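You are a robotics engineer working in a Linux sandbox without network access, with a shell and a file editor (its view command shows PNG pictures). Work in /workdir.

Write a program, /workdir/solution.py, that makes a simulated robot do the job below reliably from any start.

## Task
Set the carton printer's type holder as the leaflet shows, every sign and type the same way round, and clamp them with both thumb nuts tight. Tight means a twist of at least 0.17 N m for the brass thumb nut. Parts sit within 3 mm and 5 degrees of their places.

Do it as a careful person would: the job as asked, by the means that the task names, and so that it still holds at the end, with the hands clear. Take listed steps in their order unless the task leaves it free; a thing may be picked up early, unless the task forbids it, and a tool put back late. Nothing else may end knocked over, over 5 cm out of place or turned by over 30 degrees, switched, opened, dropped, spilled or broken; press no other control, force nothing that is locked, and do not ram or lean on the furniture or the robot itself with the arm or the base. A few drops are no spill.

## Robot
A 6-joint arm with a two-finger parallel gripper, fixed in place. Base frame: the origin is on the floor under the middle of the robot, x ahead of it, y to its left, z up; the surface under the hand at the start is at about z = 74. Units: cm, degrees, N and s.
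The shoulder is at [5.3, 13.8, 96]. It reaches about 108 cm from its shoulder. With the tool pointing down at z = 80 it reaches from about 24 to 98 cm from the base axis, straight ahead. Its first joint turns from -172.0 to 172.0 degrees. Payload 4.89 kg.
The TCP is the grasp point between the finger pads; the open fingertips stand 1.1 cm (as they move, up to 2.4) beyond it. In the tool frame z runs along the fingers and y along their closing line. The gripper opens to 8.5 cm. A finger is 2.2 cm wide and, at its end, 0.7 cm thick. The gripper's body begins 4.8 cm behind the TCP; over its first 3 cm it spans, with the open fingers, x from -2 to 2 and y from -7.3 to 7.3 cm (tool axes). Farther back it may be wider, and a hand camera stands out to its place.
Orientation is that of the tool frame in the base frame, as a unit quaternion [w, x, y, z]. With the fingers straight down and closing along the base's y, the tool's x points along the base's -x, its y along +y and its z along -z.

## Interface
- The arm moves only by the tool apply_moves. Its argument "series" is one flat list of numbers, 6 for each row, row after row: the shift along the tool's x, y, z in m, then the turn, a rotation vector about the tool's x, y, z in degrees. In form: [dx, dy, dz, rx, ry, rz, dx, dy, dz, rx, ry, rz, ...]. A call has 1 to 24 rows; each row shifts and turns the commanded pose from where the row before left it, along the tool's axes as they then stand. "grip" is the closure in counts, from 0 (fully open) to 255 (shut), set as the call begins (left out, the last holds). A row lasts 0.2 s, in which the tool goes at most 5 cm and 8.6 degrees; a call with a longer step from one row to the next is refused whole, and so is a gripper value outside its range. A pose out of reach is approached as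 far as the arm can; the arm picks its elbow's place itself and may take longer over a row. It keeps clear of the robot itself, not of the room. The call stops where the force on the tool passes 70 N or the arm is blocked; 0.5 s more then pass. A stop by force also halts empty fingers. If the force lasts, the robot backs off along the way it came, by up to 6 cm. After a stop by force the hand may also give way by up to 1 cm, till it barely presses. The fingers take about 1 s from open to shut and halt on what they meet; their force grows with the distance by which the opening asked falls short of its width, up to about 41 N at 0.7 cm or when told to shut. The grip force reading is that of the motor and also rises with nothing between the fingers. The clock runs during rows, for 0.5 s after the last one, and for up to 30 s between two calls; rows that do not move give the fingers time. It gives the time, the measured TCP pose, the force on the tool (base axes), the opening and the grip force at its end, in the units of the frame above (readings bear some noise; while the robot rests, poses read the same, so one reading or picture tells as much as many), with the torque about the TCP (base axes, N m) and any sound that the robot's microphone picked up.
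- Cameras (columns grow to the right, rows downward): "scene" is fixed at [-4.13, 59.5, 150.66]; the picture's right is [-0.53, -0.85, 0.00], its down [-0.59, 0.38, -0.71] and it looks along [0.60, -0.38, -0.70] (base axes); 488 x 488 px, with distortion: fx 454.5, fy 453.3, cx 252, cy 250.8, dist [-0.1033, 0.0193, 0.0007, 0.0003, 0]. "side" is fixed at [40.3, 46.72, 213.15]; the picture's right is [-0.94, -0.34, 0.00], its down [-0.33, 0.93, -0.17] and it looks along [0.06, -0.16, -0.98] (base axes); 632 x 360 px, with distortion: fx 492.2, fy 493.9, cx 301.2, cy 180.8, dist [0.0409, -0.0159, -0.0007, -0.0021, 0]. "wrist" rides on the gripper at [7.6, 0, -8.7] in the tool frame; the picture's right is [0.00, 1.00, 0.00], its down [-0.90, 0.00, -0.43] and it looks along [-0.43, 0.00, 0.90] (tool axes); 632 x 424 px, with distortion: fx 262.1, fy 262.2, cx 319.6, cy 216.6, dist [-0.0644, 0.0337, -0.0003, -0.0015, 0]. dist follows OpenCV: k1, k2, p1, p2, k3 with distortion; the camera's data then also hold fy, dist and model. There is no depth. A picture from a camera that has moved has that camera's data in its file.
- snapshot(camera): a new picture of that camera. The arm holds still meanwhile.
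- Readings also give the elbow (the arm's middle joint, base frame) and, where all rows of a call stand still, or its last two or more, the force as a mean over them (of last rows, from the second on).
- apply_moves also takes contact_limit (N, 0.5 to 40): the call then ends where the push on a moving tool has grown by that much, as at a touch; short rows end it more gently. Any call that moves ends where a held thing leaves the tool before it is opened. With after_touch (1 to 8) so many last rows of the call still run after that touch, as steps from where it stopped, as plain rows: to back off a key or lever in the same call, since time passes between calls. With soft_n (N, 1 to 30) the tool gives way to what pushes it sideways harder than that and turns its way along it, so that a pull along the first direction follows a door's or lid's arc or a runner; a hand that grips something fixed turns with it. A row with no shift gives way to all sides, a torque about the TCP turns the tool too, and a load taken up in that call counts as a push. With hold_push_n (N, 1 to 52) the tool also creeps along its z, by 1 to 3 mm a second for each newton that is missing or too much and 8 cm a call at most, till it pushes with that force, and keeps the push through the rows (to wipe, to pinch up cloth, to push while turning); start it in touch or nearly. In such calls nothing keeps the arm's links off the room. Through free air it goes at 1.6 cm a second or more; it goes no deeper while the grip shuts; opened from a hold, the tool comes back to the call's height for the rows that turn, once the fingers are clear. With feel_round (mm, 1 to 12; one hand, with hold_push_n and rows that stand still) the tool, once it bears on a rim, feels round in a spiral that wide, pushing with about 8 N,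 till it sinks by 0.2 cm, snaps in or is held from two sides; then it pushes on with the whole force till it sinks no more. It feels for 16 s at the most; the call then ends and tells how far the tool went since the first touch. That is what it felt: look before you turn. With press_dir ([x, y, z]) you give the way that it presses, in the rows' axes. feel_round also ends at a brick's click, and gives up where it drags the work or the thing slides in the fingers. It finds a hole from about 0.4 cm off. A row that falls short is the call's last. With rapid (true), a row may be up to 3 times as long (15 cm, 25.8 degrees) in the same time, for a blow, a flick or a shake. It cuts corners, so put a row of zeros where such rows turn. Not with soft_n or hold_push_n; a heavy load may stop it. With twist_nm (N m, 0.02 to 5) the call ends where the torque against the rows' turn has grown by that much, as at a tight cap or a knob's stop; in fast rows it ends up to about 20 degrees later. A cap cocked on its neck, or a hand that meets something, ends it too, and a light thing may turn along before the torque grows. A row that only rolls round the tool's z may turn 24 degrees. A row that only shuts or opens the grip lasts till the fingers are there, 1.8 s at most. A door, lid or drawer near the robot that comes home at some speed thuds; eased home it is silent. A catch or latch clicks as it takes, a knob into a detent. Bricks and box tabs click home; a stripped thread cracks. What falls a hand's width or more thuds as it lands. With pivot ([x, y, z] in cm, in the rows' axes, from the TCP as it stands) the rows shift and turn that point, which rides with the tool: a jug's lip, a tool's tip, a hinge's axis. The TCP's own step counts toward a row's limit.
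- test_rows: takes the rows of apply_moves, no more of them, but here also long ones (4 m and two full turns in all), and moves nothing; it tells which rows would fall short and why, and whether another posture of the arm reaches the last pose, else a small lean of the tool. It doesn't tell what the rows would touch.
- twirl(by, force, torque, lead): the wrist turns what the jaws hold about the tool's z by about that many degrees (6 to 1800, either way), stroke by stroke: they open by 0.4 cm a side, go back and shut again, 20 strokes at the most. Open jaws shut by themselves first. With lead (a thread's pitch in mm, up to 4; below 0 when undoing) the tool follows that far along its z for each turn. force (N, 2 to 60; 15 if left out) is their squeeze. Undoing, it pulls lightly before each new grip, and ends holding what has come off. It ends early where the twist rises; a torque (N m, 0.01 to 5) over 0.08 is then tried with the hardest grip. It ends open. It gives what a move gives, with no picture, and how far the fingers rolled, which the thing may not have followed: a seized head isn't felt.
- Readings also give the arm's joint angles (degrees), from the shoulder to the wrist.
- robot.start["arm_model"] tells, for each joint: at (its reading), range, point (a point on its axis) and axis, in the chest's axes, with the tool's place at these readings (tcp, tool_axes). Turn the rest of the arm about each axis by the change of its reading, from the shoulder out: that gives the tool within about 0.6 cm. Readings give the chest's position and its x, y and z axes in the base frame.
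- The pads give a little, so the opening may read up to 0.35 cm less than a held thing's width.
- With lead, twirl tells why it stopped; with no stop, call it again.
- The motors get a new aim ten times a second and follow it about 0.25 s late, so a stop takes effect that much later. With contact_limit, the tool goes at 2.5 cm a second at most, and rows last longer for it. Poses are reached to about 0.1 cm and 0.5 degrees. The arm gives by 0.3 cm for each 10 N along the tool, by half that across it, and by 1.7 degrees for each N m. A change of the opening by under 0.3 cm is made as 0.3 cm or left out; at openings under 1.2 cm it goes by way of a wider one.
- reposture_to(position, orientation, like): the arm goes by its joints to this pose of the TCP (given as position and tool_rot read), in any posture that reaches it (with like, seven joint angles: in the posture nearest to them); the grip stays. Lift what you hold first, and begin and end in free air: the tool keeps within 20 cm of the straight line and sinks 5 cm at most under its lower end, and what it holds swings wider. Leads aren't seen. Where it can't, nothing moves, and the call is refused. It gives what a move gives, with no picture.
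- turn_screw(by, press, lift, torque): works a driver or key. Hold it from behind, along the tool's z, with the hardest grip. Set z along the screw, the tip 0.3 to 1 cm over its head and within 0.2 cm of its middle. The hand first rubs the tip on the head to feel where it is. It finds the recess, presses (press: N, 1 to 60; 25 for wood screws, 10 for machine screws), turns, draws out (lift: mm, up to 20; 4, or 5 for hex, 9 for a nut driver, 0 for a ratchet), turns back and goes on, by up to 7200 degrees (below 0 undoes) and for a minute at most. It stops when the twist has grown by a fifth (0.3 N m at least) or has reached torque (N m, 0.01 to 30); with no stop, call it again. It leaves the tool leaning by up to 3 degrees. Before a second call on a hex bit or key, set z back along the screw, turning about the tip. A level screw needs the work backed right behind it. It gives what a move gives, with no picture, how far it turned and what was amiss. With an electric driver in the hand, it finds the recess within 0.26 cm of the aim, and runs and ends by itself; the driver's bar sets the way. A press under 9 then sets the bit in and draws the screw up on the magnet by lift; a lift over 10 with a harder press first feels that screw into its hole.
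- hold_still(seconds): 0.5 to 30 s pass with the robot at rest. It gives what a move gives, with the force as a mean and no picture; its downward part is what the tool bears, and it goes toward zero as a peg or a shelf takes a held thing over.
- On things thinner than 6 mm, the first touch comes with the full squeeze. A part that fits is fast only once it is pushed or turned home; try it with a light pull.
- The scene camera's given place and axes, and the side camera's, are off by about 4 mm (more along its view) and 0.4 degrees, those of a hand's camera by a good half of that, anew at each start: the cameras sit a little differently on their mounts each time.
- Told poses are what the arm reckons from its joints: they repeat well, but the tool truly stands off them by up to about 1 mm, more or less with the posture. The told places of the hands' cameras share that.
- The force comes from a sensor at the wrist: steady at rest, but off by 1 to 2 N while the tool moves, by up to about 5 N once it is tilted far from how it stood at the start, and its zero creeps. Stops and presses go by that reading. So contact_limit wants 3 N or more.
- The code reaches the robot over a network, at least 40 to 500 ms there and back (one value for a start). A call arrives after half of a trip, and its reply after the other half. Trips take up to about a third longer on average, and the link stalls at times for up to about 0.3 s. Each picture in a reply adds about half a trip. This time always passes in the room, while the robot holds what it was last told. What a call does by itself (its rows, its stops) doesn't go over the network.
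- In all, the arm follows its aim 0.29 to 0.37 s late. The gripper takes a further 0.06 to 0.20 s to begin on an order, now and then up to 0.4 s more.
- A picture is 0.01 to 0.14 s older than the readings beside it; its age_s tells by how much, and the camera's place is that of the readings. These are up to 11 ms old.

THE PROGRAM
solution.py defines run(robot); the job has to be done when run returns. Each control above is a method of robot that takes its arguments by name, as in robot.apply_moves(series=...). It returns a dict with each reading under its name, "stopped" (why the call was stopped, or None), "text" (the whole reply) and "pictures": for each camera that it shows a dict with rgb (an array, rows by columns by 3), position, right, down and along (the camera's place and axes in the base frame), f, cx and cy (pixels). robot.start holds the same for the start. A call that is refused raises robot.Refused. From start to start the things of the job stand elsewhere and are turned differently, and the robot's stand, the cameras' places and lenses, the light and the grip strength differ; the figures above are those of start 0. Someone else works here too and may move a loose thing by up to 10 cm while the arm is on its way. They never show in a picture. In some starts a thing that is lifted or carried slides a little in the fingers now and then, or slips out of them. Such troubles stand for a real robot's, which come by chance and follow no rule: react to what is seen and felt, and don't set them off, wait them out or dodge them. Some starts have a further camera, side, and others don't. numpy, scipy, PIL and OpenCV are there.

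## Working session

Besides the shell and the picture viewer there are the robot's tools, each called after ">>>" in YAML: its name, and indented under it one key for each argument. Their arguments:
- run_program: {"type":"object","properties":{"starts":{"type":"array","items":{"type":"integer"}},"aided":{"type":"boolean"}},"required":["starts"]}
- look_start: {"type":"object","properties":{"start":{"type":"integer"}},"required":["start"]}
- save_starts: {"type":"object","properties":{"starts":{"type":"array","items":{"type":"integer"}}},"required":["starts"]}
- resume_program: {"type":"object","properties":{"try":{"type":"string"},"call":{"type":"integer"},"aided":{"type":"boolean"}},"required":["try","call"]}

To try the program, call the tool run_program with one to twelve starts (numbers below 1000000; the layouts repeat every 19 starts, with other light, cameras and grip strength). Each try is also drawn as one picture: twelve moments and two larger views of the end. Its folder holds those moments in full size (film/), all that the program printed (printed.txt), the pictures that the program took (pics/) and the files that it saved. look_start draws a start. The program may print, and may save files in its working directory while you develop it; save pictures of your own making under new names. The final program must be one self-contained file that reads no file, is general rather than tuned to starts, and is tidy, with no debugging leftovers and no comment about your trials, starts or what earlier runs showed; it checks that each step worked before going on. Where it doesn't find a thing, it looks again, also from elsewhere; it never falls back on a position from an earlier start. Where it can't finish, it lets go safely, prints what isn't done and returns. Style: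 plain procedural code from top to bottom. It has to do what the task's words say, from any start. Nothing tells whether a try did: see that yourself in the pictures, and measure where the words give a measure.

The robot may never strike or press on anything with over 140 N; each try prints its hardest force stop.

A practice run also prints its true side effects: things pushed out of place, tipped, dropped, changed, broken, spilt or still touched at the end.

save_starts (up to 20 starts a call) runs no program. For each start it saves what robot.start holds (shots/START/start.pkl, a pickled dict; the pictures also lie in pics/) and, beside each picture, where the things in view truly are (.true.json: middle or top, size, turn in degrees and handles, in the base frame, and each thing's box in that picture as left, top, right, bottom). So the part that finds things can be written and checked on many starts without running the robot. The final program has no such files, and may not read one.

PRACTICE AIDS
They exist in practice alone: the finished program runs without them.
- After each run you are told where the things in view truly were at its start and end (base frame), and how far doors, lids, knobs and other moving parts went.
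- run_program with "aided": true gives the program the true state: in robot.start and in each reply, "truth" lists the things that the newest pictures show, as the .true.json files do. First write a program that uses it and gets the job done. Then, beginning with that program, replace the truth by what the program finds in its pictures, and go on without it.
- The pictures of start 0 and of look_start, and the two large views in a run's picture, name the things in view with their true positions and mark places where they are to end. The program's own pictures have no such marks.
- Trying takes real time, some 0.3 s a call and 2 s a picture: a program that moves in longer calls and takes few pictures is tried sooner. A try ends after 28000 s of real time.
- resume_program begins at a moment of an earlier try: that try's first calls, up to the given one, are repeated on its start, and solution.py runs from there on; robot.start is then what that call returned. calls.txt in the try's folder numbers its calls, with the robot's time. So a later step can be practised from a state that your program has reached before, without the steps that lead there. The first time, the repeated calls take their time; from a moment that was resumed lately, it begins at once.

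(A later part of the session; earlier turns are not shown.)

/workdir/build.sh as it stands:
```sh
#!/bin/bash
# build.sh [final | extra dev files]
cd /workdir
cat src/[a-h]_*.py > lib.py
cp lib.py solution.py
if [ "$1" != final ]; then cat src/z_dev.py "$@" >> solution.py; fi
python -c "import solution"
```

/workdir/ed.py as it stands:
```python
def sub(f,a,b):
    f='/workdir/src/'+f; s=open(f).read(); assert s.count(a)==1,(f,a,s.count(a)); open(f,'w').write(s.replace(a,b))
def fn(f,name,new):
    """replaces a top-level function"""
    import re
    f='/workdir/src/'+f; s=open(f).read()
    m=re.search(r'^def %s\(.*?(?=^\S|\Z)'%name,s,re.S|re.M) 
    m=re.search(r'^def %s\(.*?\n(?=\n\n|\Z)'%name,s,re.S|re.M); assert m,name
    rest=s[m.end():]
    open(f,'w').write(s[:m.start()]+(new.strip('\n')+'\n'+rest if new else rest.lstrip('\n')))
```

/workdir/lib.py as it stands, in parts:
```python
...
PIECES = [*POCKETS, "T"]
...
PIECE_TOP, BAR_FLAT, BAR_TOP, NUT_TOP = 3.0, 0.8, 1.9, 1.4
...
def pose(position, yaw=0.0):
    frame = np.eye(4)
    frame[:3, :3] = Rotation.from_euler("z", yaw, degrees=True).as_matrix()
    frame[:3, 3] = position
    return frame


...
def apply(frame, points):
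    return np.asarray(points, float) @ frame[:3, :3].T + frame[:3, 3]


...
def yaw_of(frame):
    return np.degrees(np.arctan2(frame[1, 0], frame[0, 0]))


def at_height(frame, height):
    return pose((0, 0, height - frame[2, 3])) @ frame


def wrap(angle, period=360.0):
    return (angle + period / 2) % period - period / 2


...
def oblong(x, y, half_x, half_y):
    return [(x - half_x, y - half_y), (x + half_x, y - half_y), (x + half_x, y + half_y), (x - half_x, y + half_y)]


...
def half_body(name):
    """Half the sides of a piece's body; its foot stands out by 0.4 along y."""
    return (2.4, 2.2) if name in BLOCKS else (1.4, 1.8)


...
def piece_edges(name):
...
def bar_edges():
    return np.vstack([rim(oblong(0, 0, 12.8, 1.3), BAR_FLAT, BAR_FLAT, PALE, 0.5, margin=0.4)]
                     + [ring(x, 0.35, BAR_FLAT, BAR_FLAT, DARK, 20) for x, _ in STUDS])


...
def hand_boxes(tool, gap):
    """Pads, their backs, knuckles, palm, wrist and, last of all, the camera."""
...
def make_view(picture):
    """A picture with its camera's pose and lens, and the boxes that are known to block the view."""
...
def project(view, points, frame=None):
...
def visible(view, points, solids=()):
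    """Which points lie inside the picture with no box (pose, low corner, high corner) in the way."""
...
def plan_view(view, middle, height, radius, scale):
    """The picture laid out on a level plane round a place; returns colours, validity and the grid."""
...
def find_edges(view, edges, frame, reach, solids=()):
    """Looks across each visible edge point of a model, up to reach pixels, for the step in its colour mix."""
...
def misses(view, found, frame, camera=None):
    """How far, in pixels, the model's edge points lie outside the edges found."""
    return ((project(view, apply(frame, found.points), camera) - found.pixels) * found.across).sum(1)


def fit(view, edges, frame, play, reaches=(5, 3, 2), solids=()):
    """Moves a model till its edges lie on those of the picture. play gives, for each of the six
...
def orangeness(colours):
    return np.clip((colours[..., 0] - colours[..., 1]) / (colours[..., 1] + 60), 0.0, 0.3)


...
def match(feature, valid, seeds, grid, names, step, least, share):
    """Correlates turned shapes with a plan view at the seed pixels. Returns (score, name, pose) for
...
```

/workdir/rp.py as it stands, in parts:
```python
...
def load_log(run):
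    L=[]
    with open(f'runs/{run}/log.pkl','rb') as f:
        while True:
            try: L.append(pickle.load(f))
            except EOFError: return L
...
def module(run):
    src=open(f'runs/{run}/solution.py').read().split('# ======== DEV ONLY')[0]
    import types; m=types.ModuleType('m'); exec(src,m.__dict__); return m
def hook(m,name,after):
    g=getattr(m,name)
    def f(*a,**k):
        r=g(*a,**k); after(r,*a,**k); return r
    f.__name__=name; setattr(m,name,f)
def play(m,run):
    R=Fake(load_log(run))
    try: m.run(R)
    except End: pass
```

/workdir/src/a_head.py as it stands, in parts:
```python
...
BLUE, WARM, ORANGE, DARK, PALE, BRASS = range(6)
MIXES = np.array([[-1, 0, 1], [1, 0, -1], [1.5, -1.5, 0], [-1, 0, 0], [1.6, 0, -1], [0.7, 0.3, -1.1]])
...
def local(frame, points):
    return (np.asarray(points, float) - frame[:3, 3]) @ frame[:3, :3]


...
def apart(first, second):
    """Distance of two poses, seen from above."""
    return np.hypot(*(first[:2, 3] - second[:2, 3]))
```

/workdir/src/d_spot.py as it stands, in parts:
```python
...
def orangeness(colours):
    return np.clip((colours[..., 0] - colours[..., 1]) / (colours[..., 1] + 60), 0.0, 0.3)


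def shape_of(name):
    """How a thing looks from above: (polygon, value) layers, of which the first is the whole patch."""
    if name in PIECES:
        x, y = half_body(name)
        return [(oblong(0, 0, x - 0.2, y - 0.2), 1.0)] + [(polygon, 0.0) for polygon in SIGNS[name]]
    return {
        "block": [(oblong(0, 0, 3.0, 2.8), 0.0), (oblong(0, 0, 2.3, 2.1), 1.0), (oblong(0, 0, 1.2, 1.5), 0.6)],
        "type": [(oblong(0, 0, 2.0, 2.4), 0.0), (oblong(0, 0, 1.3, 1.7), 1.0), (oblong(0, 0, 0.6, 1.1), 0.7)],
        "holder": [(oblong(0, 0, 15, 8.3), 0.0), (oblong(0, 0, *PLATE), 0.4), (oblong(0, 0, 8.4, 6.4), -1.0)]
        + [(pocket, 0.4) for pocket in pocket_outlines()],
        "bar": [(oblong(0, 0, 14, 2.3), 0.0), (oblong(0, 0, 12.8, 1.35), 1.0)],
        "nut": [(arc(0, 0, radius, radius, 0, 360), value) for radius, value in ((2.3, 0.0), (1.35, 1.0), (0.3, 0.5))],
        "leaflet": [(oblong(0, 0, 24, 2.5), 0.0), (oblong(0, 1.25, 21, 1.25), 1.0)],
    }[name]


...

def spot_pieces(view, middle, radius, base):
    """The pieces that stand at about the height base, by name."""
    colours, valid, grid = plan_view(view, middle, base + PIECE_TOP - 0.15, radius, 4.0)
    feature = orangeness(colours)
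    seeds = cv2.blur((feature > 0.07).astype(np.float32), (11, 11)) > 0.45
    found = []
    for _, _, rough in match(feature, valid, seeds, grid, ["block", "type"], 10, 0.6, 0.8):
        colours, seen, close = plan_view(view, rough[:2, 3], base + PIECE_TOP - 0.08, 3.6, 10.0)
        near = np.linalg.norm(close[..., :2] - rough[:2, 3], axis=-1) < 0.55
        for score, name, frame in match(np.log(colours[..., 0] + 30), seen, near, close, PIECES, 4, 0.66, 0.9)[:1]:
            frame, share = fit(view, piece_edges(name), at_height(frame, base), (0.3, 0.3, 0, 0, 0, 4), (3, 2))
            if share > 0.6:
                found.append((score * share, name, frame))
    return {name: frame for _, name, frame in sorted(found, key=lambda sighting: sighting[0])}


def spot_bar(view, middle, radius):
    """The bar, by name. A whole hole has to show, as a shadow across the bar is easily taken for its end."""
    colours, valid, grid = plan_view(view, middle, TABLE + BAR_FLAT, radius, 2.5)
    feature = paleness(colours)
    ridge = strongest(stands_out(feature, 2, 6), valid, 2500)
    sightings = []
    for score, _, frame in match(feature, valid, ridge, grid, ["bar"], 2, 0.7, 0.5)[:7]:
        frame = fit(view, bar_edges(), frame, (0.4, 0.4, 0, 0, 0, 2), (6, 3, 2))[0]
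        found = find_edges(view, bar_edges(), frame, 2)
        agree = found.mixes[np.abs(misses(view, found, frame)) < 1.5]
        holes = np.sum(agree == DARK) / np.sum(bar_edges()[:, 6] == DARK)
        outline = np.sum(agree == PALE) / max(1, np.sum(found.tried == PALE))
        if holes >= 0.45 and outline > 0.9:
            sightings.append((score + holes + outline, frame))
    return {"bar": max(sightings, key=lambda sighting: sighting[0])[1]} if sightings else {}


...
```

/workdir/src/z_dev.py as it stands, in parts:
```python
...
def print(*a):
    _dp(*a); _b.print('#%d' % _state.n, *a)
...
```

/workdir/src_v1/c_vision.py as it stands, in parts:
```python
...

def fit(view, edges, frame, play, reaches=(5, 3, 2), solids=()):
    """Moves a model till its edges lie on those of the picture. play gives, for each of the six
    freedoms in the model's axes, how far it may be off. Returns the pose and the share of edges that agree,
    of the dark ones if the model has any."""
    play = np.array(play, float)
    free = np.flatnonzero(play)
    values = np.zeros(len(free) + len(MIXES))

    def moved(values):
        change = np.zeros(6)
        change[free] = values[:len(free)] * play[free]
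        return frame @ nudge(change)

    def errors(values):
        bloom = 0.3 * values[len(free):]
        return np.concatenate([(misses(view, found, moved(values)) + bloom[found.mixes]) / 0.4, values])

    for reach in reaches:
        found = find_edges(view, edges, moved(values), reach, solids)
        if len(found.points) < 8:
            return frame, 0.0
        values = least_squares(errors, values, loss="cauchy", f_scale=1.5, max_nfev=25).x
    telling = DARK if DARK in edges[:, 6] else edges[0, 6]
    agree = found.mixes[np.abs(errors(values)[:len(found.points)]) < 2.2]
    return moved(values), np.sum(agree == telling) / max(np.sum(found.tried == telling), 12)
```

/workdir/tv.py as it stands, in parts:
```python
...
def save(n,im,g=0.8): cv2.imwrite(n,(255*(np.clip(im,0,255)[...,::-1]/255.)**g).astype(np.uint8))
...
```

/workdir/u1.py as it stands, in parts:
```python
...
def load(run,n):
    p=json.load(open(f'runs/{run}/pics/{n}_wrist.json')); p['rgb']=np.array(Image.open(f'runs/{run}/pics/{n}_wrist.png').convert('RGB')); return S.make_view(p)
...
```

```bash
cd /workdir && export OMP_NUM_THREADS=1 && cat > u4.py <<'E'
import pickle,numpy as np,lib as S,collections,time,sys,cv2
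from lib import *
np.set_printoptions(suppress=True,precision=2,linewidth=200)
NM={'umbrella block':'umbrella','glass block':'glass','arrows block':'arrows','figure two type':'2','letter ef type':'F','figure seven type':'7','figure four type':'4','letter ar type':'R','letter tee type':'T'}
def B(view,middle,radius,base,scale=4.0,least=0.55):
    colours, valid, grid = plan_view(view, middle, base + PIECE_TOP - 0.08, radius, scale)
    k=int(2.75*scale)|1
    seeds = cv2.blur((orangeness(colours) > 0.07).astype(np.float32), (k, k)) > 0.45
    found = []
    for rs, rn, rough in match(np.log(colours[..., 0] + 30), valid, seeds, grid, PIECES, 10, least, 0.9):
        ST['cand']+=1
        colours, seen, close = plan_view(view, rough[:2, 3], base + PIECE_TOP - 0.08, 3.6, 10.0)
        near = np.linalg.norm(close[..., :2] - rough[:2, 3], axis=-1) < 0.55
        for score, name, frame in match(np.log(colours[..., 0] + 30), seen, near, close, PIECES, 4, 0.66, 0.9)[:1]:
            frame, share = fit(view, piece_edges(name), at_height(frame, base), (0.3, 0.3, 0, 0, 0, 4), (3, 2))
            if share > 0.6:
                found.append((score * share, name, frame)); INFO[id(frame)]=(rs,rn,score,share)
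    return {name: frame for _, name, frame in sorted(found, key=lambda sighting: sighting[0])}
ST=collections.Counter(); INFO={}
def test(label,f,cast=(1,1,1),every=1,show=True):
    C=collections.Counter(); t0=time.time(); ST.clear(); R=[]
    for d in D[::every]:
        v=make_view(d['pic']); v.rgb=np.clip(v.rgb*np.float32(cast),0,255); v.solids=hand_boxes(d['tool'],d['gap'])[:-1]
        mid,rad=(v.frame[:2,3],36) if d['kind']=='high' else (d['tool'][:2,3],16 if d['kind']=='slant' else 14)
        INFO.clear(); seen=f(v,mid,rad,74.0); T={NM[t['name']]:t for t in d['truth'] if t['name'] in NM}
        for n in PIECES:
            t=T.get(n); c=np.array(t['centre']) if t else None
            stands=t and abs(c[2]-75.5)<0.2 and t['tilt']<2
            exp=stands and np.abs(c[:2]-mid).max()<rad-3 and visible(v,apply(pose((*c[:2],77),t['yaw']),[(*p,0) for p in oblong(0,0,*half_body(n))])).all()
            if n in seen:
                e=np.linalg.norm(seen[n][:2,3]-c[:2]) if t else 99; y=abs(wrap(yaw_of(seen[n])-t['yaw'])) if t else 0
                res='ok' if stands and e<1 and y<8 else 'raised' if not stands and e<4 else 'WRONG'
                if res=='ok': R.append(INFO.get(id(seen[n]),(0,0,0,0))[::2])
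                if res=='WRONG' and show: print('  WRONG',d['run'],d['n'],d['kind'],n,seen[n][:2,3],t and (c,t['tilt']),'%.0f'%y,INFO.get(id(seen[n])))
                C[d['kind'],res]+=1
            elif exp:
                C[d['kind'],'miss']+=1
                if show: print('  miss',d['run'],d['n'],d['kind'],n,c,project(v,c+(0,0,1.5)))
    print(label,cast,sorted(C.items()),'%.2f s'%((time.time()-t0)/len(D[::every])),dict(ST),np.percentile(np.array(R,float),[0,1,5,50],axis=0).T,flush=True)
D=pickle.load(open('pieces.pkl','rb'))
if __name__=='__main__':
    test('A',S.spot_pieces,every=2,show=False); test('A',S.spot_pieces,(1.08,1,.95),every=2,show=False)
    test('B',B,every=2); test('B',B,(1.08,1,.95),every=2)
E
timeout 570 python u4.py
```

```text
A (1, 1, 1) [(('high', 'WRONG'), 5), (('high', 'ok'), 137), (('high', 'raised'), 6), (('hover', 'ok'), 54), (('hover', 'raised'), 12), (('slant', 'ok'), 11), (('slant', 'raised'), 65)] 0.72 s {} [[0. 0. 0. 0.]
 [0. 0. 0. 0.]]
A (1.08, 1, 0.95) [(('high', 'WRONG'), 5), (('high', 'miss'), 10), (('high', 'ok'), 127), (('high', 'raised'), 4), (('hover', 'ok'), 54), (('hover', 'raised'), 5), (('slant', 'miss'), 1), (('slant', 'ok'), 10), (('slant', 'raised'), 48)] 0.82 s {} [[0. 0. 0. 0.]
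 [0. 0. 0. 0.]]
  WRONG 024_start48 336 slant T [57.44 29.75] (array([55.9, -0.7, 75.5]), 0) 177 (np.float32(0.7975987), 'T', np.float32(0.7382013), np.float64(0.8125))
  WRONG 024_start47 583 slant T [63.86 38.66] (array([59.4,  9.9, 75.5]), 0) 179 (np.float32(0.770432), 'T', np.float32(0.75068885), np.float64(0.75))
  WRONG 024_start17 260 slant T [67.9  25.24] (array([66.5, -4.2, 75.5]), 0) 172 (np.float32(0.7579294), 'T', np.float32(0.76685816), np.float64(0.75))
  WRONG 024_start17 471 slant T [73.21 23.14] (array([66.5, -4.2, 75.5]), 0) 10 (np.float32(0.73889565), 'T', np.float32(0.682659), np.float64(0.6458333333333334))
  WRONG 024_start15 286 slant T [71.43 36.19] (array([66.5,  9.9, 75.5]), 0) 178 (np.float32(0.77726996), 'T', np.float32(0.7470993), np.float64(0.7916666666666666))
  WRONG 023_start46 16 high T [66.7   9.49] None 0 (np.float32(0.83766323), 'T', np.float32(0.84987664), np.float64(1.0))
  WRONG 023_start45 345 slant T [69.68 39.4 ] (array([70. , 13.4, 75.5]), 0) 179 (np.float32(0.7358771), 'T', np.float32(0.6950247), np.float64(0.875))
  WRONG 023_start45 624 slant T [67.34 39.43] (array([70. , 13.4, 75.5]), 0) 179 (np.float32(0.7996719), 'T', np.float32(0.7713395), np.float64(0.8541666666666666))
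  WRONG 022_start42 16 high T [63.18 -0.71] None 0 (np.float32(0.84659), 'T', np.float32(0.87683773), np.float64(1.0))
  WRONG 022_start40 12 high T [87.6  44.33] (array([70. ,  6.4, 75.5]), 0) 176 (np.float32(0.71043915), '7', np.float32(0.66750115), np.float64(0.8297872340425532))
  WRONG 021_start25 558 hover T [51.19 36.46] (array([59.4,  9.9, 75.5]), 0) 180 (np.float32(0.6275981), '7', np.float32(0.67471945), np.float64(0.7708333333333334))
  WRONG 021_start16 16 high umbrella [37.53 53.51] (array([37.9, 54.6, 75.5]), 0) 0 (np.float32(0.92376965), 'umbrella', np.float32(0.9488497), np.float64(1.0))
  WRONG 021_start16 358 slant T [56.73 23.53] (array([59.4, -4.2, 75.5]), 0) 175 (np.float32(0.7233655), 'T', np.float32(0.68036294), np.float64(0.7708333333333334))
  WRONG 021_start14 553 slant T [66.66 30.83] (array([62.9,  6.4, 75.5]), 0) 174 (np.float32(0.79895437), 'T', np.float32(0.7597561), np.float64(0.8333333333333334))
  WRONG 021_start10 12 high T [80.03 32.71] (array([55.9, -0.7, 75.5]), 0) 6 (np.float32(0.70963305), 'T', np.float32(0.68159354), np.float64(0.8958333333333334))
  WRONG 019_start24 213 hover T [59.67 23.91] (array([70. , -7.8, 75.5]), 0) 172 (np.float32(0.69588095), '7', np.float32(0.6741093), np.float64(0.6041666666666666))
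  WRONG 018_start18 235 slant T [78.3  31.45] (array([73.5,  2.8, 75.5]), 0) 5 (np.float32(0.7554184), 'T', np.float32(0.7068315), np.float64(0.8333333333333334))
  WRONG 017_start6 17 high 4 [73.43 64.65] (array([76.8,  3.8, 75.5]), 0) 149 (np.float32(0.6178683), '4', np.float32(0.67838264), np.float64(0.673469387755102))
  WRONG 017_start6 280 slant T [60.66 35.83] (array([59.4,  9.9, 75.5]), 0) 180 (np.float32(0.76020896), 'T', np.float32(0.71822935), np.float64(0.7708333333333334))
  WRONG 017_start6 20 hover T [37.63 44.97] (array([59.4,  9.9, 75.5]), 0) 83 (np.float32(0.7021453), 'T', np.float32(0.7259964), np.float64(0.6458333333333334))
  WRONG 014_start4 13 high glass [37.05 21.12] (array([36.6, 22.2, 75.5]), 0) 0 (np.float32(0.90635544), 'glass', np.float32(0.9486371), np.float64(1.0))
  WRONG 014_start4 13 high F [43.16 15.12] (array([42.8, 16.1, 75.5]), 0) 1 (np.float32(0.895151), 'F', np.float32(0.916523), np.float64(1.0))
B (1, 1, 1) [(('high', 'WRONG'), 8), (('high', 'ok'), 138), (('high', 'raised'), 11), (('hover', 'WRONG'), 3), (('hover', 'ok'), 53), (('hover', 'raised'), 26), (('slant', 'WRONG'), 11), (('slant', 'ok'), 12), (('slant', 'raised'), 98)] 1.46 s {'cand': 983} [[0.74 0.75 0.79 0.88]
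 [0.74 0.83 0.87 0.92]]
  WRONG 024_start48 336 slant T [57.44 29.75] (array([55.9, -0.7, 75.5]), 0) 178 (np.float32(0.7984942), 'T', np.float32(0.7393508), np.float64(0.8125))
  WRONG 024_start47 583 slant T [63.86 38.65] (array([59.4,  9.9, 75.5]), 0) 179 (np.float32(0.7709822), 'T', np.float32(0.751531), np.float64(0.75))
  WRONG 024_start17 18 high 7 [78.71 47.03] (array([ 82.8, -13.5,  75.5]), 0) 154 (np.float32(0.7294613), 'T', np.float32(0.72829354), np.float64(0.9555555555555556))
  WRONG 024_start17 18 high 4 [91.01 49.31] (array([93.8,  8.3, 75.5]), 0) 25 (np.float32(0.707833), '4', np.float32(0.7050977), np.float64(0.6326530612244898))
  WRONG 024_start17 260 slant T [67.91 25.24] (array([66.5, -4.2, 75.5]), 0) 172 (np.float32(0.75848645), 'T', np.float32(0.7678018), np.float64(0.75))
  WRONG 024_start17 471 slant T [73.21 23.14] (array([66.5, -4.2, 75.5]), 0) 10 (np.float32(0.740184), 'T', np.float32(0.6852985), np.float64(0.6666666666666666))
  WRONG 024_start15 286 slant T [71.42 36.19] (array([66.5,  9.9, 75.5]), 0) 178 (np.float32(0.77792645), 'T', np.float32(0.7480829), np.float64(0.8125))
  WRONG 023_start46 16 high T [66.7   9.48] None 0 (np.float32(0.8373657), 'T', np.float32(0.8498654), np.float64(1.0))
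  WRONG 023_start45 345 slant T [63.53 43.71] (array([70. , 13.4, 75.5]), 0) 179 (np.float32(0.76043206), 'T', np.float32(0.70279545), np.float64(0.8333333333333334))
  WRONG 023_start45 624 slant T [67.34 39.43] (array([70. , 13.4, 75.5]), 0) 179 (np.float32(0.8004571), 'T', np.float32(0.7722567), np.float64(0.875))
  WRONG 022_start42 16 high T [63.19 -0.72] None 0 (np.float32(0.8462897), 'T', np.float32(0.8769639), np.float64(1.0))
  WRONG 022_start40 12 high F [108.11  32.17] (array([45.2, 52.8, 75.5]), 0) 3 (np.float32(0.71157765), 'F', np.float32(0.72335184), np.float64(0.8703703703703703))
  WRONG 022_start40 12 high T [87.63 44.35] (array([70. ,  6.4, 75.5]), 0) 173 (np.float32(0.71105045), '7', np.float32(0.66852176), np.float64(0.8936170212765957))
  WRONG 022_start2 18 high 7 [92.05 46.7 ] (array([73.8,  3.6, 75.5]), 0) 114 (np.float32(0.78498393), '7', np.float32(0.78891677), np.float64(0.9111111111111111))
  WRONG 022_start2 18 high T [91.19 62.26] None 0 (np.float32(0.74478924), 'T', np.float32(0.6929937), np.float64(0.675))
  WRONG 021_start25 558 hover T [51.19 36.46] (array([59.4,  9.9, 75.5]), 0) 180 (np.float32(0.6284634), '7', np.float32(0.67588437), np.float64(0.8125))
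  WRONG 021_start16 16 high umbrella [37.52 53.5 ] (array([37.9, 54.6, 75.5]), 0) 0 (np.float32(0.9233185), 'umbrella', np.float32(0.9487154), np.float64(1.0))
  WRONG 021_start16 358 slant T [58.4  25.13] (array([59.4, -4.2, 75.5]), 0) 3 (np.float32(0.7493764), 'T', np.float32(0.66848624), np.float64(0.75))
  WRONG 021_start14 553 slant T [66.66 30.83] (array([62.9,  6.4, 75.5]), 0) 174 (np.float32(0.799879), 'T', np.float32(0.76128405), np.float64(0.8333333333333334))
  WRONG 021_start10 12 high T [80.04 32.71] (array([55.9, -0.7, 75.5]), 0) 6 (np.float32(0.71033376), 'T', np.float32(0.6824473), np.float64(0.875))
  WRONG 019_start27 91 high 7 [72.59 67.33] (array([80. , 24.5, 75.5]), 0) 178 (np.float32(0.66415524), '7', np.float32(0.6663648), np.float64(0.7333333333333333))
  WRONG 019_start24 15 high T [67.89 42.25] None 0 (np.float32(0.6728385), 'T', np.float32(0.67239213), np.float64(0.7608695652173914))
  WRONG 018_start18 235 slant T [78.29 31.44] (array([73.5,  2.8, 75.5]), 0) 5 (np.float32(0.75628334), 'T', np.float32(0.70775187), np.float64(0.8333333333333334))
  WRONG 017_start6 17 high 2 [52.17 70.54] (array([55.5, 16.5, 75.5]), 0) 155 (np.float32(0.7157228), '2', np.float32(0.73835874), np.float64(0.7413793103448276))
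  WRONG 017_start6 17 high F [78.24 43.32] (array([19.8, 54.4, 75.5]), 0) 8 (np.float32(0.74375623), 'F', np.float32(0.68319464), np.float64(0.7407407407407407))
  WRONG 017_start6 17 high 7 [71.39 51.9 ] (array([71.4, 21.6, 75.5]), 0) 8 (np.float32(0.7408876), '7', np.float32(0.7462183), np.float64(0.9545454545454546))
  WRONG 017_start6 17 high 4 [73.46 64.66] (array([76.8,  3.8, 75.5]), 0) 148 (np.float32(0.72753775), '4', np.float32(0.6727916), np.float64(0.6530612244897959))
  WRONG 017_start6 280 slant T [60.66 35.83] (array([59.4,  9.9, 75.5]), 0) 180 (np.float32(0.76051414), 'T', np.float32(0.71902096), np.float64(0.7708333333333334))
  WRONG 017_start6 20 hover T [51.48 55.7 ] (array([59.4,  9.9, 75.5]), 0) 172 (np.float32(0.6350403), 'T', np.float32(0.66673124), np.float64(0.7916666666666666))
  WRONG 016_start12 11 high 4 [90.89 44.02] (array([71.9,  4.5, 75.5]), 0) 156 (np.float32(0.7311043), '4', np.float32(0.73416185), np.float64(0.8163265306122449))
  WRONG 016_start12 11 high T [93.4  51.52] (array([62.9,  6.4, 75.5]), 0) 7 (np.float32(0.6880721), 'T', np.float32(0.7019062), np.float64(0.7647058823529411))
  WRONG 014_start4 13 high glass [37.05 21.12] (array([36.6, 22.2, 75.5]), 0) 1 (np.float32(0.9061317), 'glass', np.float32(0.94850624), np.float64(1.0))
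  WRONG 014_start4 13 high F [43.16 15.13] (array([42.8, 16.1, 75.5]), 0) 1 (np.float32(0.8950998), 'F', np.float32(0.91654134), np.float64(1.0))
  WRONG 014_start3 11 high F [103.89  25.8 ] (array([41.9, 42.8, 75.5]), 0) 83 (np.float32(0.68644375), 'F', np.float32(0.7227165), np.float64(0.9259259259259259))
  WRONG 014_start3 11 high T [99.13 35.65] (array([66.5, -4.2, 75.5]), 0) 1 (np.float32(0.6597847), '7', np.float32(0.6843176), np.float64(0.6923076923076923))
B (1.08, 1, 0.95) [(('high', 'WRONG'), 22), (('high', 'ok'), 138), (('high', 'raised'), 11), (('hover', 'WRONG'), 2), (('hover', 'ok'), 53), (('hover', 'raised'), 25), (('slant', 'WRONG'), 11), (('slant', 'ok'), 12), (('slant', 'raised'), 98)] 1.71 s {'cand': 1333} [[0.74 0.75 0.79 0.88]
 [0.74 0.83 0.87 0.92]]
```

```bash
cd /workdir && export OMP_NUM_THREADS=1 && cat > u5.py <<'E'
from u4 import *
rows=[]
for cast in ((1.08,1,.95),):
  for d in D:
    v=make_view(d['pic']); v.rgb=np.clip(v.rgb*np.float32(cast),0,255); v.solids=hand_boxes(d['tool'],d['gap'])[:-1]
    mid,rad=(v.frame[:2,3],36) if d['kind']=='high' else (d['tool'][:2,3],16 if d['kind']=='slant' else 14)
    T={NM[t['name']]:t for t in d['truth'] if t['name'] in NM}; base=74
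    H=[t for t in d['truth'] if t['name']=='type holder']
    colours, valid, grid = plan_view(v, mid, base + PIECE_TOP - 0.08, rad, 4.0)
    seeds = cv2.blur((orangeness(colours) > 0.07).astype(np.float32), (11, 11)) > 0.45
    for rs, rn, rough in match(np.log(colours[..., 0] + 30), valid, seeds, grid, PIECES, 10, 0.6, 0.9):
        colours, seen, close = plan_view(v, rough[:2, 3], base + PIECE_TOP - 0.08, 3.6, 10.0)
        near = np.linalg.norm(close[..., :2] - rough[:2, 3], axis=-1) < 0.55
        for score, name, frame in match(np.log(colours[..., 0] + 30), seen, near, close, PIECES, 4, 0.6, 0.9)[:1]:
            frame, share = fit(v, piece_edges(name), at_height(frame, base), (0.3, 0.3, 0, 0, 0, 4), (3, 2))
            fo=find_edges(v,piece_edges(name),frame,2); ag=fo.mixes[np.abs(misses(v,fo,frame))<1.5]
            o=np.sum(ag==ORANGE)/max(12,np.sum(fo.tried==ORANGE))
            t=T.get(name); c=np.array(t['centre']) if t else None
            stands=t and abs(c[2]-75.5)<0.2 and t['tilt']<2
            e=np.linalg.norm(frame[:2,3]-c[:2]) if t else 99; y=abs(wrap(yaw_of(frame)-t['yaw'])) if t else 0
            res='ok' if stands and e<1.3 and y<8 else 'raised' if t and not stands and e<4 and y<10 else 'WRONG'
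            rows.append((d['run'],d['n'],d['kind'],name,res,float(rs),float(score),float(share),float(o),frame[:2,3],t and t['tilt']))
pickle.dump(rows,open('u5.pkl','wb'))
E
timeout 575 python u5.py; cat > u6.py <<'E'
import pickle,numpy as np
np.set_printoptions(suppress=True,precision=2,linewidth=200)
R=pickle.load(open('u5.pkl','rb'))
for res in ('ok','raised','WRONG'):
    a=np.array([r[5:9] for r in R if r[4]==res and r[7]>0.6]); print(res,len(a)); print(np.percentile(a,[0,1,5,50,95,99,100],axis=0).T)
f=lambda r:print(*r[:5],np.array(r[5:9]),r[9],r[10])
for r in sorted([r for r in R if r[4]=='ok'],key=lambda r:r[6])[:8]: f(r)
for r in sorted([r for r in R if r[4]=='ok'],key=lambda r:r[8])[:6]: f(r)
for r in sorted([r for r in R if r[4]=='WRONG' and r[7]>0.6],key=lambda r:-r[8])[:14]: f(r)
E
python u6.py
```

```text
ok 416
[[0.71 0.74 0.78 0.89 0.95 0.97 0.97]
 [0.71 0.8  0.87 0.92 0.96 0.96 0.97]
 [0.75 0.84 0.96 1.   1.   1.   1.  ]
 [0.34 0.84 0.94 1.   1.   1.   1.  ]]
raised 247
[[0.61 0.63 0.76 0.89 0.95 0.96 0.97]
 [0.64 0.73 0.84 0.92 0.95 0.96 0.97]
 [0.6  0.61 0.66 0.97 1.   1.   1.  ]
 [0.   0.   0.16 0.96 1.   1.   1.  ]]
WRONG 334
[[0.6  0.6  0.63 0.69 0.79 0.83 0.85]
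 [0.6  0.6  0.6  0.65 0.76 0.86 0.9 ]
 [0.6  0.6  0.62 0.75 0.93 1.   1.  ]
 [0.   0.   0.   0.17 0.49 1.   1.  ]]
022_start33 16 high umbrella ok [0.72 0.71 0.96 0.95] [44.46 59.95] 0
015_start5 13 high glass ok [0.72 0.71 0.98 1.  ] [41.06 26.67] 0
015_start5 107 hover 4 ok [0.71 0.72 0.96 0.84] [78.06 -7.  ] 0
014_start1 78 hover 4 ok [0.74 0.74 0.96 0.97] [80.66  7.87] 0
019_start24 132 hover F ok [0.77 0.8  1.   1.  ] [54.85 -1.59] 0
022_start43 69 slant umbrella ok [0.81 0.8  1.   1.  ] [55.89 54.36] 0
022_start41 281 slant T ok [0.78 0.83 1.   0.98] [66.08 -4.38] 0
014_start3 18 hover glass ok [0.8  0.83 1.   0.89] [29.3  25.11] 0
023_start45 44 hover arrows ok [0.81 0.92 0.75 0.34] [40.17 62.29] 0
017_start6 20 hover glass ok [0.87 0.88 0.84 0.8 ] [45.13 51.1 ] 0
017_start6 92 hover 4 ok [0.87 0.92 0.9  0.81] [76.98  4.26] 0
016_start7 42 hover arrows ok [0.83 0.93 0.91 0.84] [40.32 62.46] 0
014_start4 61 hover arrows ok [0.8  0.86 0.91 0.84] [38.47 40.3 ] 0
015_start5 107 hover 4 ok [0.71 0.72 0.96 0.84] [78.06 -7.  ] 0
023_start46 16 high T WRONG [0.84 0.85 1.   1.  ] [66.7   9.48] None
022_start42 16 high T WRONG [0.85 0.88 1.   1.  ] [63.19 -0.72] None
022_start33 16 high T WRONG [0.85 0.88 1.   1.  ] [62.49  6.82] None
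017_start6 15 high T WRONG [0.84 0.9  1.   1.  ] [58.65 10.84] None
015_start8 16 high T WRONG [0.64 0.69 1.   1.  ] [66.46  9.65] None
014_start1 15 high T WRONG [0.83 0.87 1.   1.  ] [62.78 -0.32] None
023_start46 431 hover T WRONG [0.61 0.61 0.62 0.66] [65.84  9.2 ] 0
015_start8 12 high T WRONG [0.69 0.63 0.6  0.6 ] [56.43 27.94] 0
021_start25 14 high T WRONG [0.72 0.68 0.85 0.58] [36.82 42.74] 0
015_start8 12 high T WRONG [0.7  0.64 0.65 0.58] [52.56 33.02] 0
015_start8 12 high T WRONG [0.7  0.65 0.67 0.58] [50.44 35.79] 0
015_start8 12 high T WRONG [0.69 0.63 0.6  0.58] [54.89 29.96] 0
022_start41 11 high T WRONG [0.72 0.64 0.92 0.52] [93.02 27.46] 0
022_start40 12 high T WRONG [0.73 0.66 0.85 0.52] [97.41 34.14] 0
```

```bash
cd /workdir && export OMP_NUM_THREADS=1 && cat pv.py | head -20; cat rp.py | head -30; python - <<'E'
import pickle,numpy as np
from PIL import Image
D=pickle.load(open('pieces.pkl','rb')); g={(d['run'],d['n']):d for d in D}
ims=[np.array(g[k]['pic']['rgb'],np.uint8) for k in (('023_start45',44),('015_start5',107),('022_start33',16),('017_start6',20))]
Image.fromarray(np.vstack([np.hstack(ims[:2]),np.hstack(ims[2:])])).save('u1.png')
E
```

```text
import sys,rp,numpy as np
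from PIL import Image
run=sys.argv[1]; L=rp.load_log(run)
ims=[Image.fromarray(np.asarray(L[int(n)][2]['pictures']['wrist']['rgb'],np.uint8)) for n in sys.argv[3:]]
W=Image.new('RGB',(632*2,424*((len(ims)+1)//2)))
for i,im in enumerate(ims): W.paste(im,((i%2)*632,(i//2)*424))
W.save(sys.argv[2])
"""Replays a run's log through the run's own solution.py; hooks may look at the state."""
import pickle,importlib.util,sys,io,contextlib,numpy as np
np.set_printoptions(suppress=True,precision=2,linewidth=200)
def load_log(run):
    L=[]
    with open(f'runs/{run}/log.pkl','rb') as f:
        while True:
            try: L.append(pickle.load(f))
            except EOFError: return L
class End(Exception): pass
class Fake:
    class Refused(Exception): pass
    def __init__(s,L): s.L=L; s.start=L[0][2]; s.n=0; s.truth=[]
    def __getattr__(s,k):
        def f(**a):
            s.n+=1
            if s.n>=len(s.L): raise End
            kk,aa,r=s.L[s.n]; assert kk==k,(s.n,kk,k)
            if r.get('truth'): s.truth=r['truth']
            return r
        return f
def module(run):
    src=open(f'runs/{run}/solution.py').read().split('# ======== DEV ONLY')[0]
    import types; m=types.ModuleType('m'); exec(src,m.__dict__); return m
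def hook(m,name,after):
    g=getattr(m,name)
    def f(*a,**k):
        r=g(*a,**k); after(r,*a,**k); return r
    f.__name__=name; setattr(m,name,f)
def play(m,run):
```

View /workdir/u1.png

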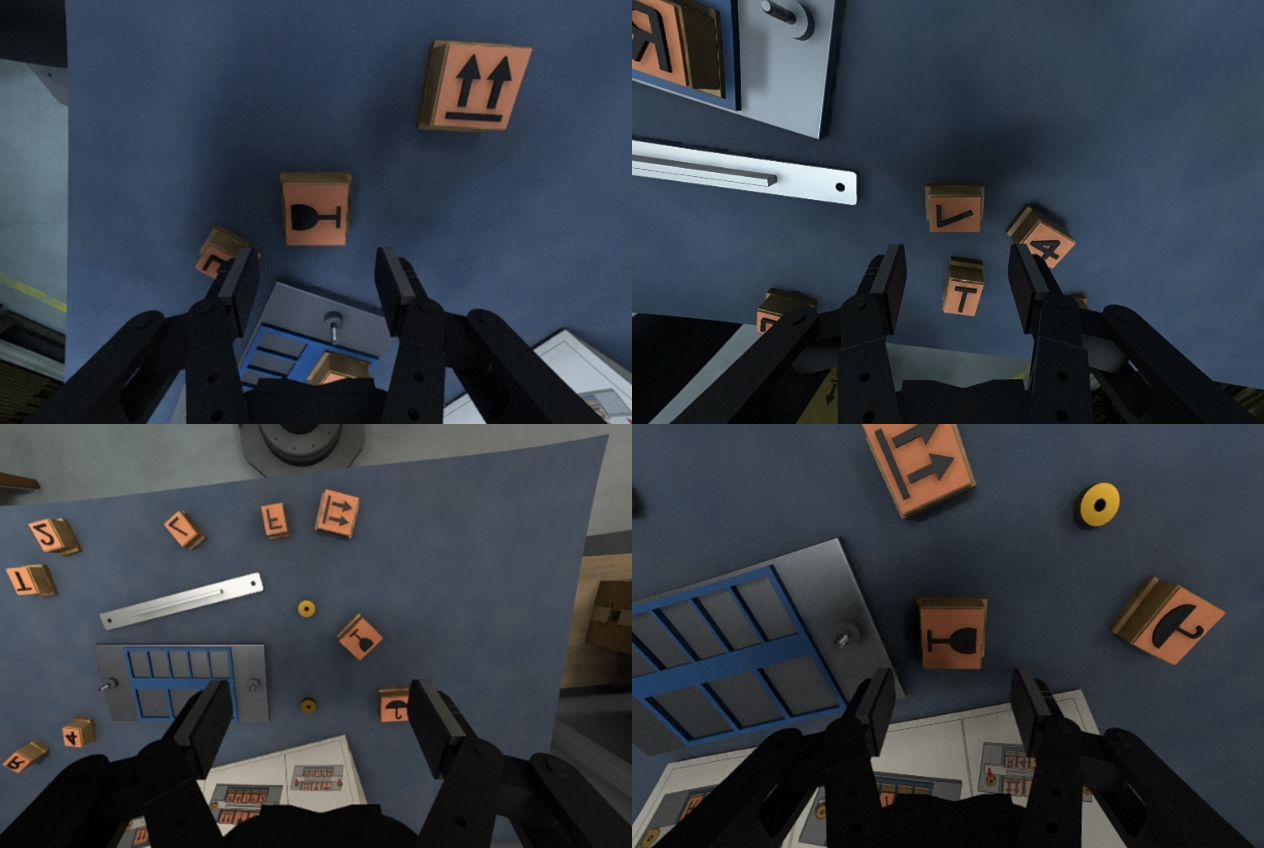

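```bash
cd /workdir && export OMP_NUM_THREADS=1 && cp -r src src_before_cast && python - <<'E'
from ed import *
fn('d_spot.py','spot_pieces','''def spot_pieces(view, middle, radius, base):
    """The pieces that stand at about the height base, by name. Both the sign and the rubber's outline have to fit."""
    def signs(place, radius, scale, step):
        colours, valid, grid = plan_view(view, place, base + PIECE_TOP - 0.08, radius, scale)
        ...
''')
E
cp src_before_cast/d_spot.py src/d_spot.py; python - <<'E'
from ed import *
fn('d_spot.py','spot_pieces','''def spot_pieces(view, middle, radius, base):
    """The pieces that stand at about the height base, by name. The sign and the rubber's outline both have to fit."""
    colours, valid, grid = plan_view(view, middle, base + PIECE_TOP - 0.08, radius, 4.0)
    orange = cv2.blur(np.float32(orangeness(colours) > 0.07), (11, 11)) > 0.45
    found = []
    for _, _, rough in match(redness(colours), valid, orange, grid, PIECES, 10, 0.62, 0.9):
        colours, seen, close = plan_view(view, rough[:2, 3], base + PIECE_TOP - 0.08, 3.6, 10.0)
        near = np.linalg.norm(close[..., :2] - rough[:2, 3], axis=-1) < 0.35
        for score, name, frame in match(redness(colours), seen, near, close, PIECES, 4, 0.66, 0.9)[:1]:
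            frame, share = fit(view, piece_edges(name), at_height(frame, base), (0.3, 0.3, 0, 0, 0, 4), (3, 2))
            agree, tried = tally(view, piece_edges(name), frame)
            if share > 0.6 and agree[ORANGE] > 0.7 * max(tried[ORANGE], 12):
                found.append((score * share, name, frame))
    return {name: frame for _, name, frame in sorted(found, key=lambda sighting: sighting[0])}
''')
sub('d_spot.py','''        found = find_edges(view, bar_edges(), frame, 2)
        agree = found.mixes[np.abs(misses(view, found, frame)) < 1.5]
        holes = np.sum(agree == DARK) / np.sum(bar_edges()[:, 6] == DARK)
        outline = np.sum(agree == PALE) / max(1, np.sum(found.tried == PALE))
''','''        agree, tried = tally(view, bar_edges(), frame)
        holes, outline = agree[DARK] / np.sum(bar_edges()[:, 6] == DARK), agree[PALE] / max(tried[PALE], 1)
''')
sub('d_spot.py','''    return np.clip((colours[..., 0] - colours[..., 1]) / (colours[..., 1] + 60), 0.0, 0.3)
''','''    return (colours[..., 0] - colours[..., 1]) / (colours[..., 1] + 60)


def redness(colours):
    """High on rubber and low on ink, by the same step in light and in shade."""
    return np.log(colours[..., 0] + 30)
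''')
sub('d_spot.py','''        "block": [(oblong(0, 0, 3.0, 2.8), 0.0), (oblong(0, 0, 2.3, 2.1), 1.0), (oblong(0, 0, 1.2, 1.5), 0.6)],
        "type": [(oblong(0, 0, 2.0, 2.4), 0.0), (oblong(0, 0, 1.3, 1.7), 1.0), (oblong(0, 0, 0.6, 1.1), 0.7)],
''','')
sub('c_vision.py','''def fit(view, edges,''','''def tally(view, edges, frame):
    """For each colour mix, how many of a model's edge points the picture bears out, and how many are in view."""
    found = find_edges(view, edges, frame, 2)
    agree = found.mixes[np.abs(misses(view, found, frame)) < 1.5]
    return np.bincount(agree, minlength=len(MIXES)), np.bincount(found.tried, minlength=len(MIXES))


def fit(view, edges,''')
E
./build.sh final; tail -12 rp.py; cat > u7.py <<'E'
import sys,rp,numpy as np,lib as S,collections,time
C=collections.Counter(); tt=[0,0]; low=[]
t0=S.tally
def tl(v,e,f):
    r=t0(v,e,f); last[:]=[r[0][S.ORANGE]/max(12,r[1][S.ORANGE])]; inf[id(f)]=last[0]; return r
last=[0]; inf={}; S.tally=tl
for run in sys.argv[1:]:
    m=rp.module(run)
    def after(r,view,middle,radius,base):
        t=time.time(); inf.clear(); n=S.spot_pieces(view,middle,radius,base); tt[0]+=time.time()-t; tt[1]+=1
        for k in set(r)|set(n):
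            f=(n if k in n else r)[k]; d=np.hypot(*(f[:2,3]-middle[:2]))
            if k in r and k in n:
                e=S.apart(r[k],n[k]); y=abs(S.wrap(S.yaw_of(r[k])-S.yaw_of(n[k]))); C['same' if e<0.03 and y<0.6 else 'differs']+=1
                if e>=0.03 or y>=0.6: print(run,k,'differs %.2f %.1f'%(e,y),radius,'d%.1f'%d)
                if d<1.5: low.append(inf[id(n[k])])
            else:
                C['new only' if k in n else 'old only']+=1; L=S.local(m._holder,f[:3,3]); inh=(np.abs(L[:2])<S.PLATE).all()
                if not inh: print(run,k,'new only' if k in n else 'OLD only',radius,f[:2,3],'d%.1f'%d)
    rp.hook(m,'spot_pieces',after); rp.hook(m,'calibrate',lambda r,j:setattr(m,'_holder',j.things['holder']))
    rp.play(m,run)
print(C,tt[0]/tt[1],np.percentile(low,[0,5,50]))
E
timeout 560 python u7.py 022_start2 022_start33 022_start40 022_start41 022_start42 022_start43
```

```text
def module(run):
    src=open(f'runs/{run}/solution.py').read().split('# ======== DEV ONLY')[0]
    import types; m=types.ModuleType('m'); exec(src,m.__dict__); return m
def hook(m,name,after):
    g=getattr(m,name)
    def f(*a,**k):
        r=g(*a,**k); after(r,*a,**k); return r
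    f.__name__=name; setattr(m,name,f)
def play(m,run):
    R=Fake(load_log(run))
    try: m.run(R)
    except End: pass
R lay awkwardly and is taken afresh from a free place
one nut withstands 0.21 N m
other nut withstands 0.23 N m
The holder is set and clamped.
the fingers did not close on arrows as they should
022_start33 T OLD only 14 [34.17 39.11] d10.9
one nut withstands 0.23 N m
other nut withstands 0.24 N m
The holder is set and clamped.
R lay awkwardly and is taken afresh from a free place
bar slipped out of the fingers
one nut withstands 0.32 N m
other nut withstands 0.38 N m
The holder is set and clamped.
the fingers did not close on umbrella as they should
022_start41 umbrella new only 16 [64.57 56.27] d9.2
022_start41 umbrella new only 16 [64.62 56.22] d9.2
022_start41 7 OLD only 14 [95.33  2.44] d13.2
other nut withstands 0.35 N m
one nut is not where it was
one nut withstands 0.41 N m
The holder is set and clamped.
one nut withstands 0.34 N m
other nut withstands 0.39 N m
The holder is set and clamped.
umbrella is not where it was
022_start43 umbrella new only 16 [55.72 54.27] d9.3
one nut withstands 0.33 N m
other nut withstands 0.38 N m
The holder is set and clamped.
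Counter({'same': 208, 'new only': 17, 'old only': 15}) 0.6633428373644429 [0.94 0.97 1.  ]
```

```bash
cd /workdir && export OMP_NUM_THREADS=1 && cat > u8.py <<'E'
import sys,rp,numpy as np,lib as S,collections,time,copy,cv2,io,contextlib
C=collections.Counter(); rng=np.random.default_rng(0)
CASTS={'warm':(-.02,.02,115,0,0),'cold':(-.30,-.28,58,0,2),'magenta':(-.03,-.27,60,.7,2),'green':(-.29,.02,120,.7,0)}
def say(*a): print(*a,file=sys.stderr,flush=True)
def cast(view,k):
    a,b,g,blur,noise=CASTS[k]; v=copy.copy(view); gain=np.float32([g*np.exp(a),g,g*np.exp(-b)])/cloth
    x=v.rgb*gain
    if blur: x=cv2.GaussianBlur(x,None,blur)
    v.rgb=np.float32(np.clip(np.round(x+rng.normal(0,noise+1e-6,x.shape)),0,255)); return v
def asdict(r): return r if isinstance(r,dict) else dict(enumerate(r[:2]))
for run in sys.argv[1:]:
    m=rp.module(run); L=rp.load_log(run); a=np.array(L[0][2]['pictures']['wrist']['rgb'],float)[:250].reshape(-1,3); cloth=np.median(a[a[:,2]>a[:,0]],0); del L
    def mk(name):
        def after(r,view,*args):
            f=getattr(S,name); base=asdict(f(view,*args)); H=getattr(m,'_holder',None)
            out=lambda fr: H is None or name in('spot_holder','spot_leaflet') or (np.abs(S.local(H,fr[:3,3])[:2])>S.PLATE).any()
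            if name in('spot_holder','spot_leaflet'): base={k:v for k,v in base.items() if k==0}
            if name=='spot_nuts': base=dict(enumerate(f(view,*args)))
            for k in CASTS:
                n=f(cast(view,k),*args); n=n if isinstance(n,dict) else dict(enumerate(n[:1] if name!='spot_nuts' else n))
                for key,fr in base.items():
                    if not out(fr): continue
                    ok=any(S.apart(fr,x)<(3 if name=='spot_leaflet' else 0.8 if name=='spot_holder' else 0.15) for kk,x in n.items() if kk==key or name=='spot_nuts')
                    C[name,k,'ok' if ok else 'LOST']+=1
                    if not ok: say(run,name,k,'lost',key,fr[:2,3],'camz %.0f'%view.frame[2,3],'d%.1f'%(np.hypot(*(fr[:2,3]-args[0][:2])) if name!='spot_leaflet' else 0))
                for key,fr in n.items():
                    if out(fr) and not any(S.apart(fr,x)<3 for x in base.values()): C[name,k,'EXTRA']+=1; say(run,name,k,'extra',key,fr[:2,3],'camz %.0f'%view.frame[2,3])
        return after
    for name in ('spot_holder','spot_leaflet','spot_pieces','spot_bar','spot_nuts'): rp.hook(m,name,mk(name))
    def fa(r,view,edges,frame,*args):
        who=sys._getframe(2).f_code.co_name
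        if who not in('measure_load','in_pocket','follow_holder','calibrate','find_holder') or r[1]<0.6: return
        for k in CASTS:
            fr,sh=S.fit(cast(view,k),edges,frame,*args); e=np.linalg.norm(fr[:3,3]-r[0][:3,3]); ok=e<0.08 and sh>0.6
            C[who,k,'ok' if ok else 'LOST']+=1
            if not ok: say(run,who,k,len(edges),'e %.2f share %.2f -> %.2f'%(e,r[1],sh))
    rp.hook(m,'fit',fa); rp.hook(m,'calibrate',lambda r,j:setattr(m,'_holder',j.things['holder']))
    with contextlib.redirect_stdout(io.StringIO()): rp.play(m,run)
    say('done',run)
say([(k,v) for k,v in sorted(C.items())])
E
python u8.py 022_start2 022_start40 022_start42 022_start43 2> u8.txt; cat u8.txt | cut -c1-2500
```

```text
Still running in the background as job /tmp/bash_jobs.1000/0f349c37d6b0 (pid 8411).
```

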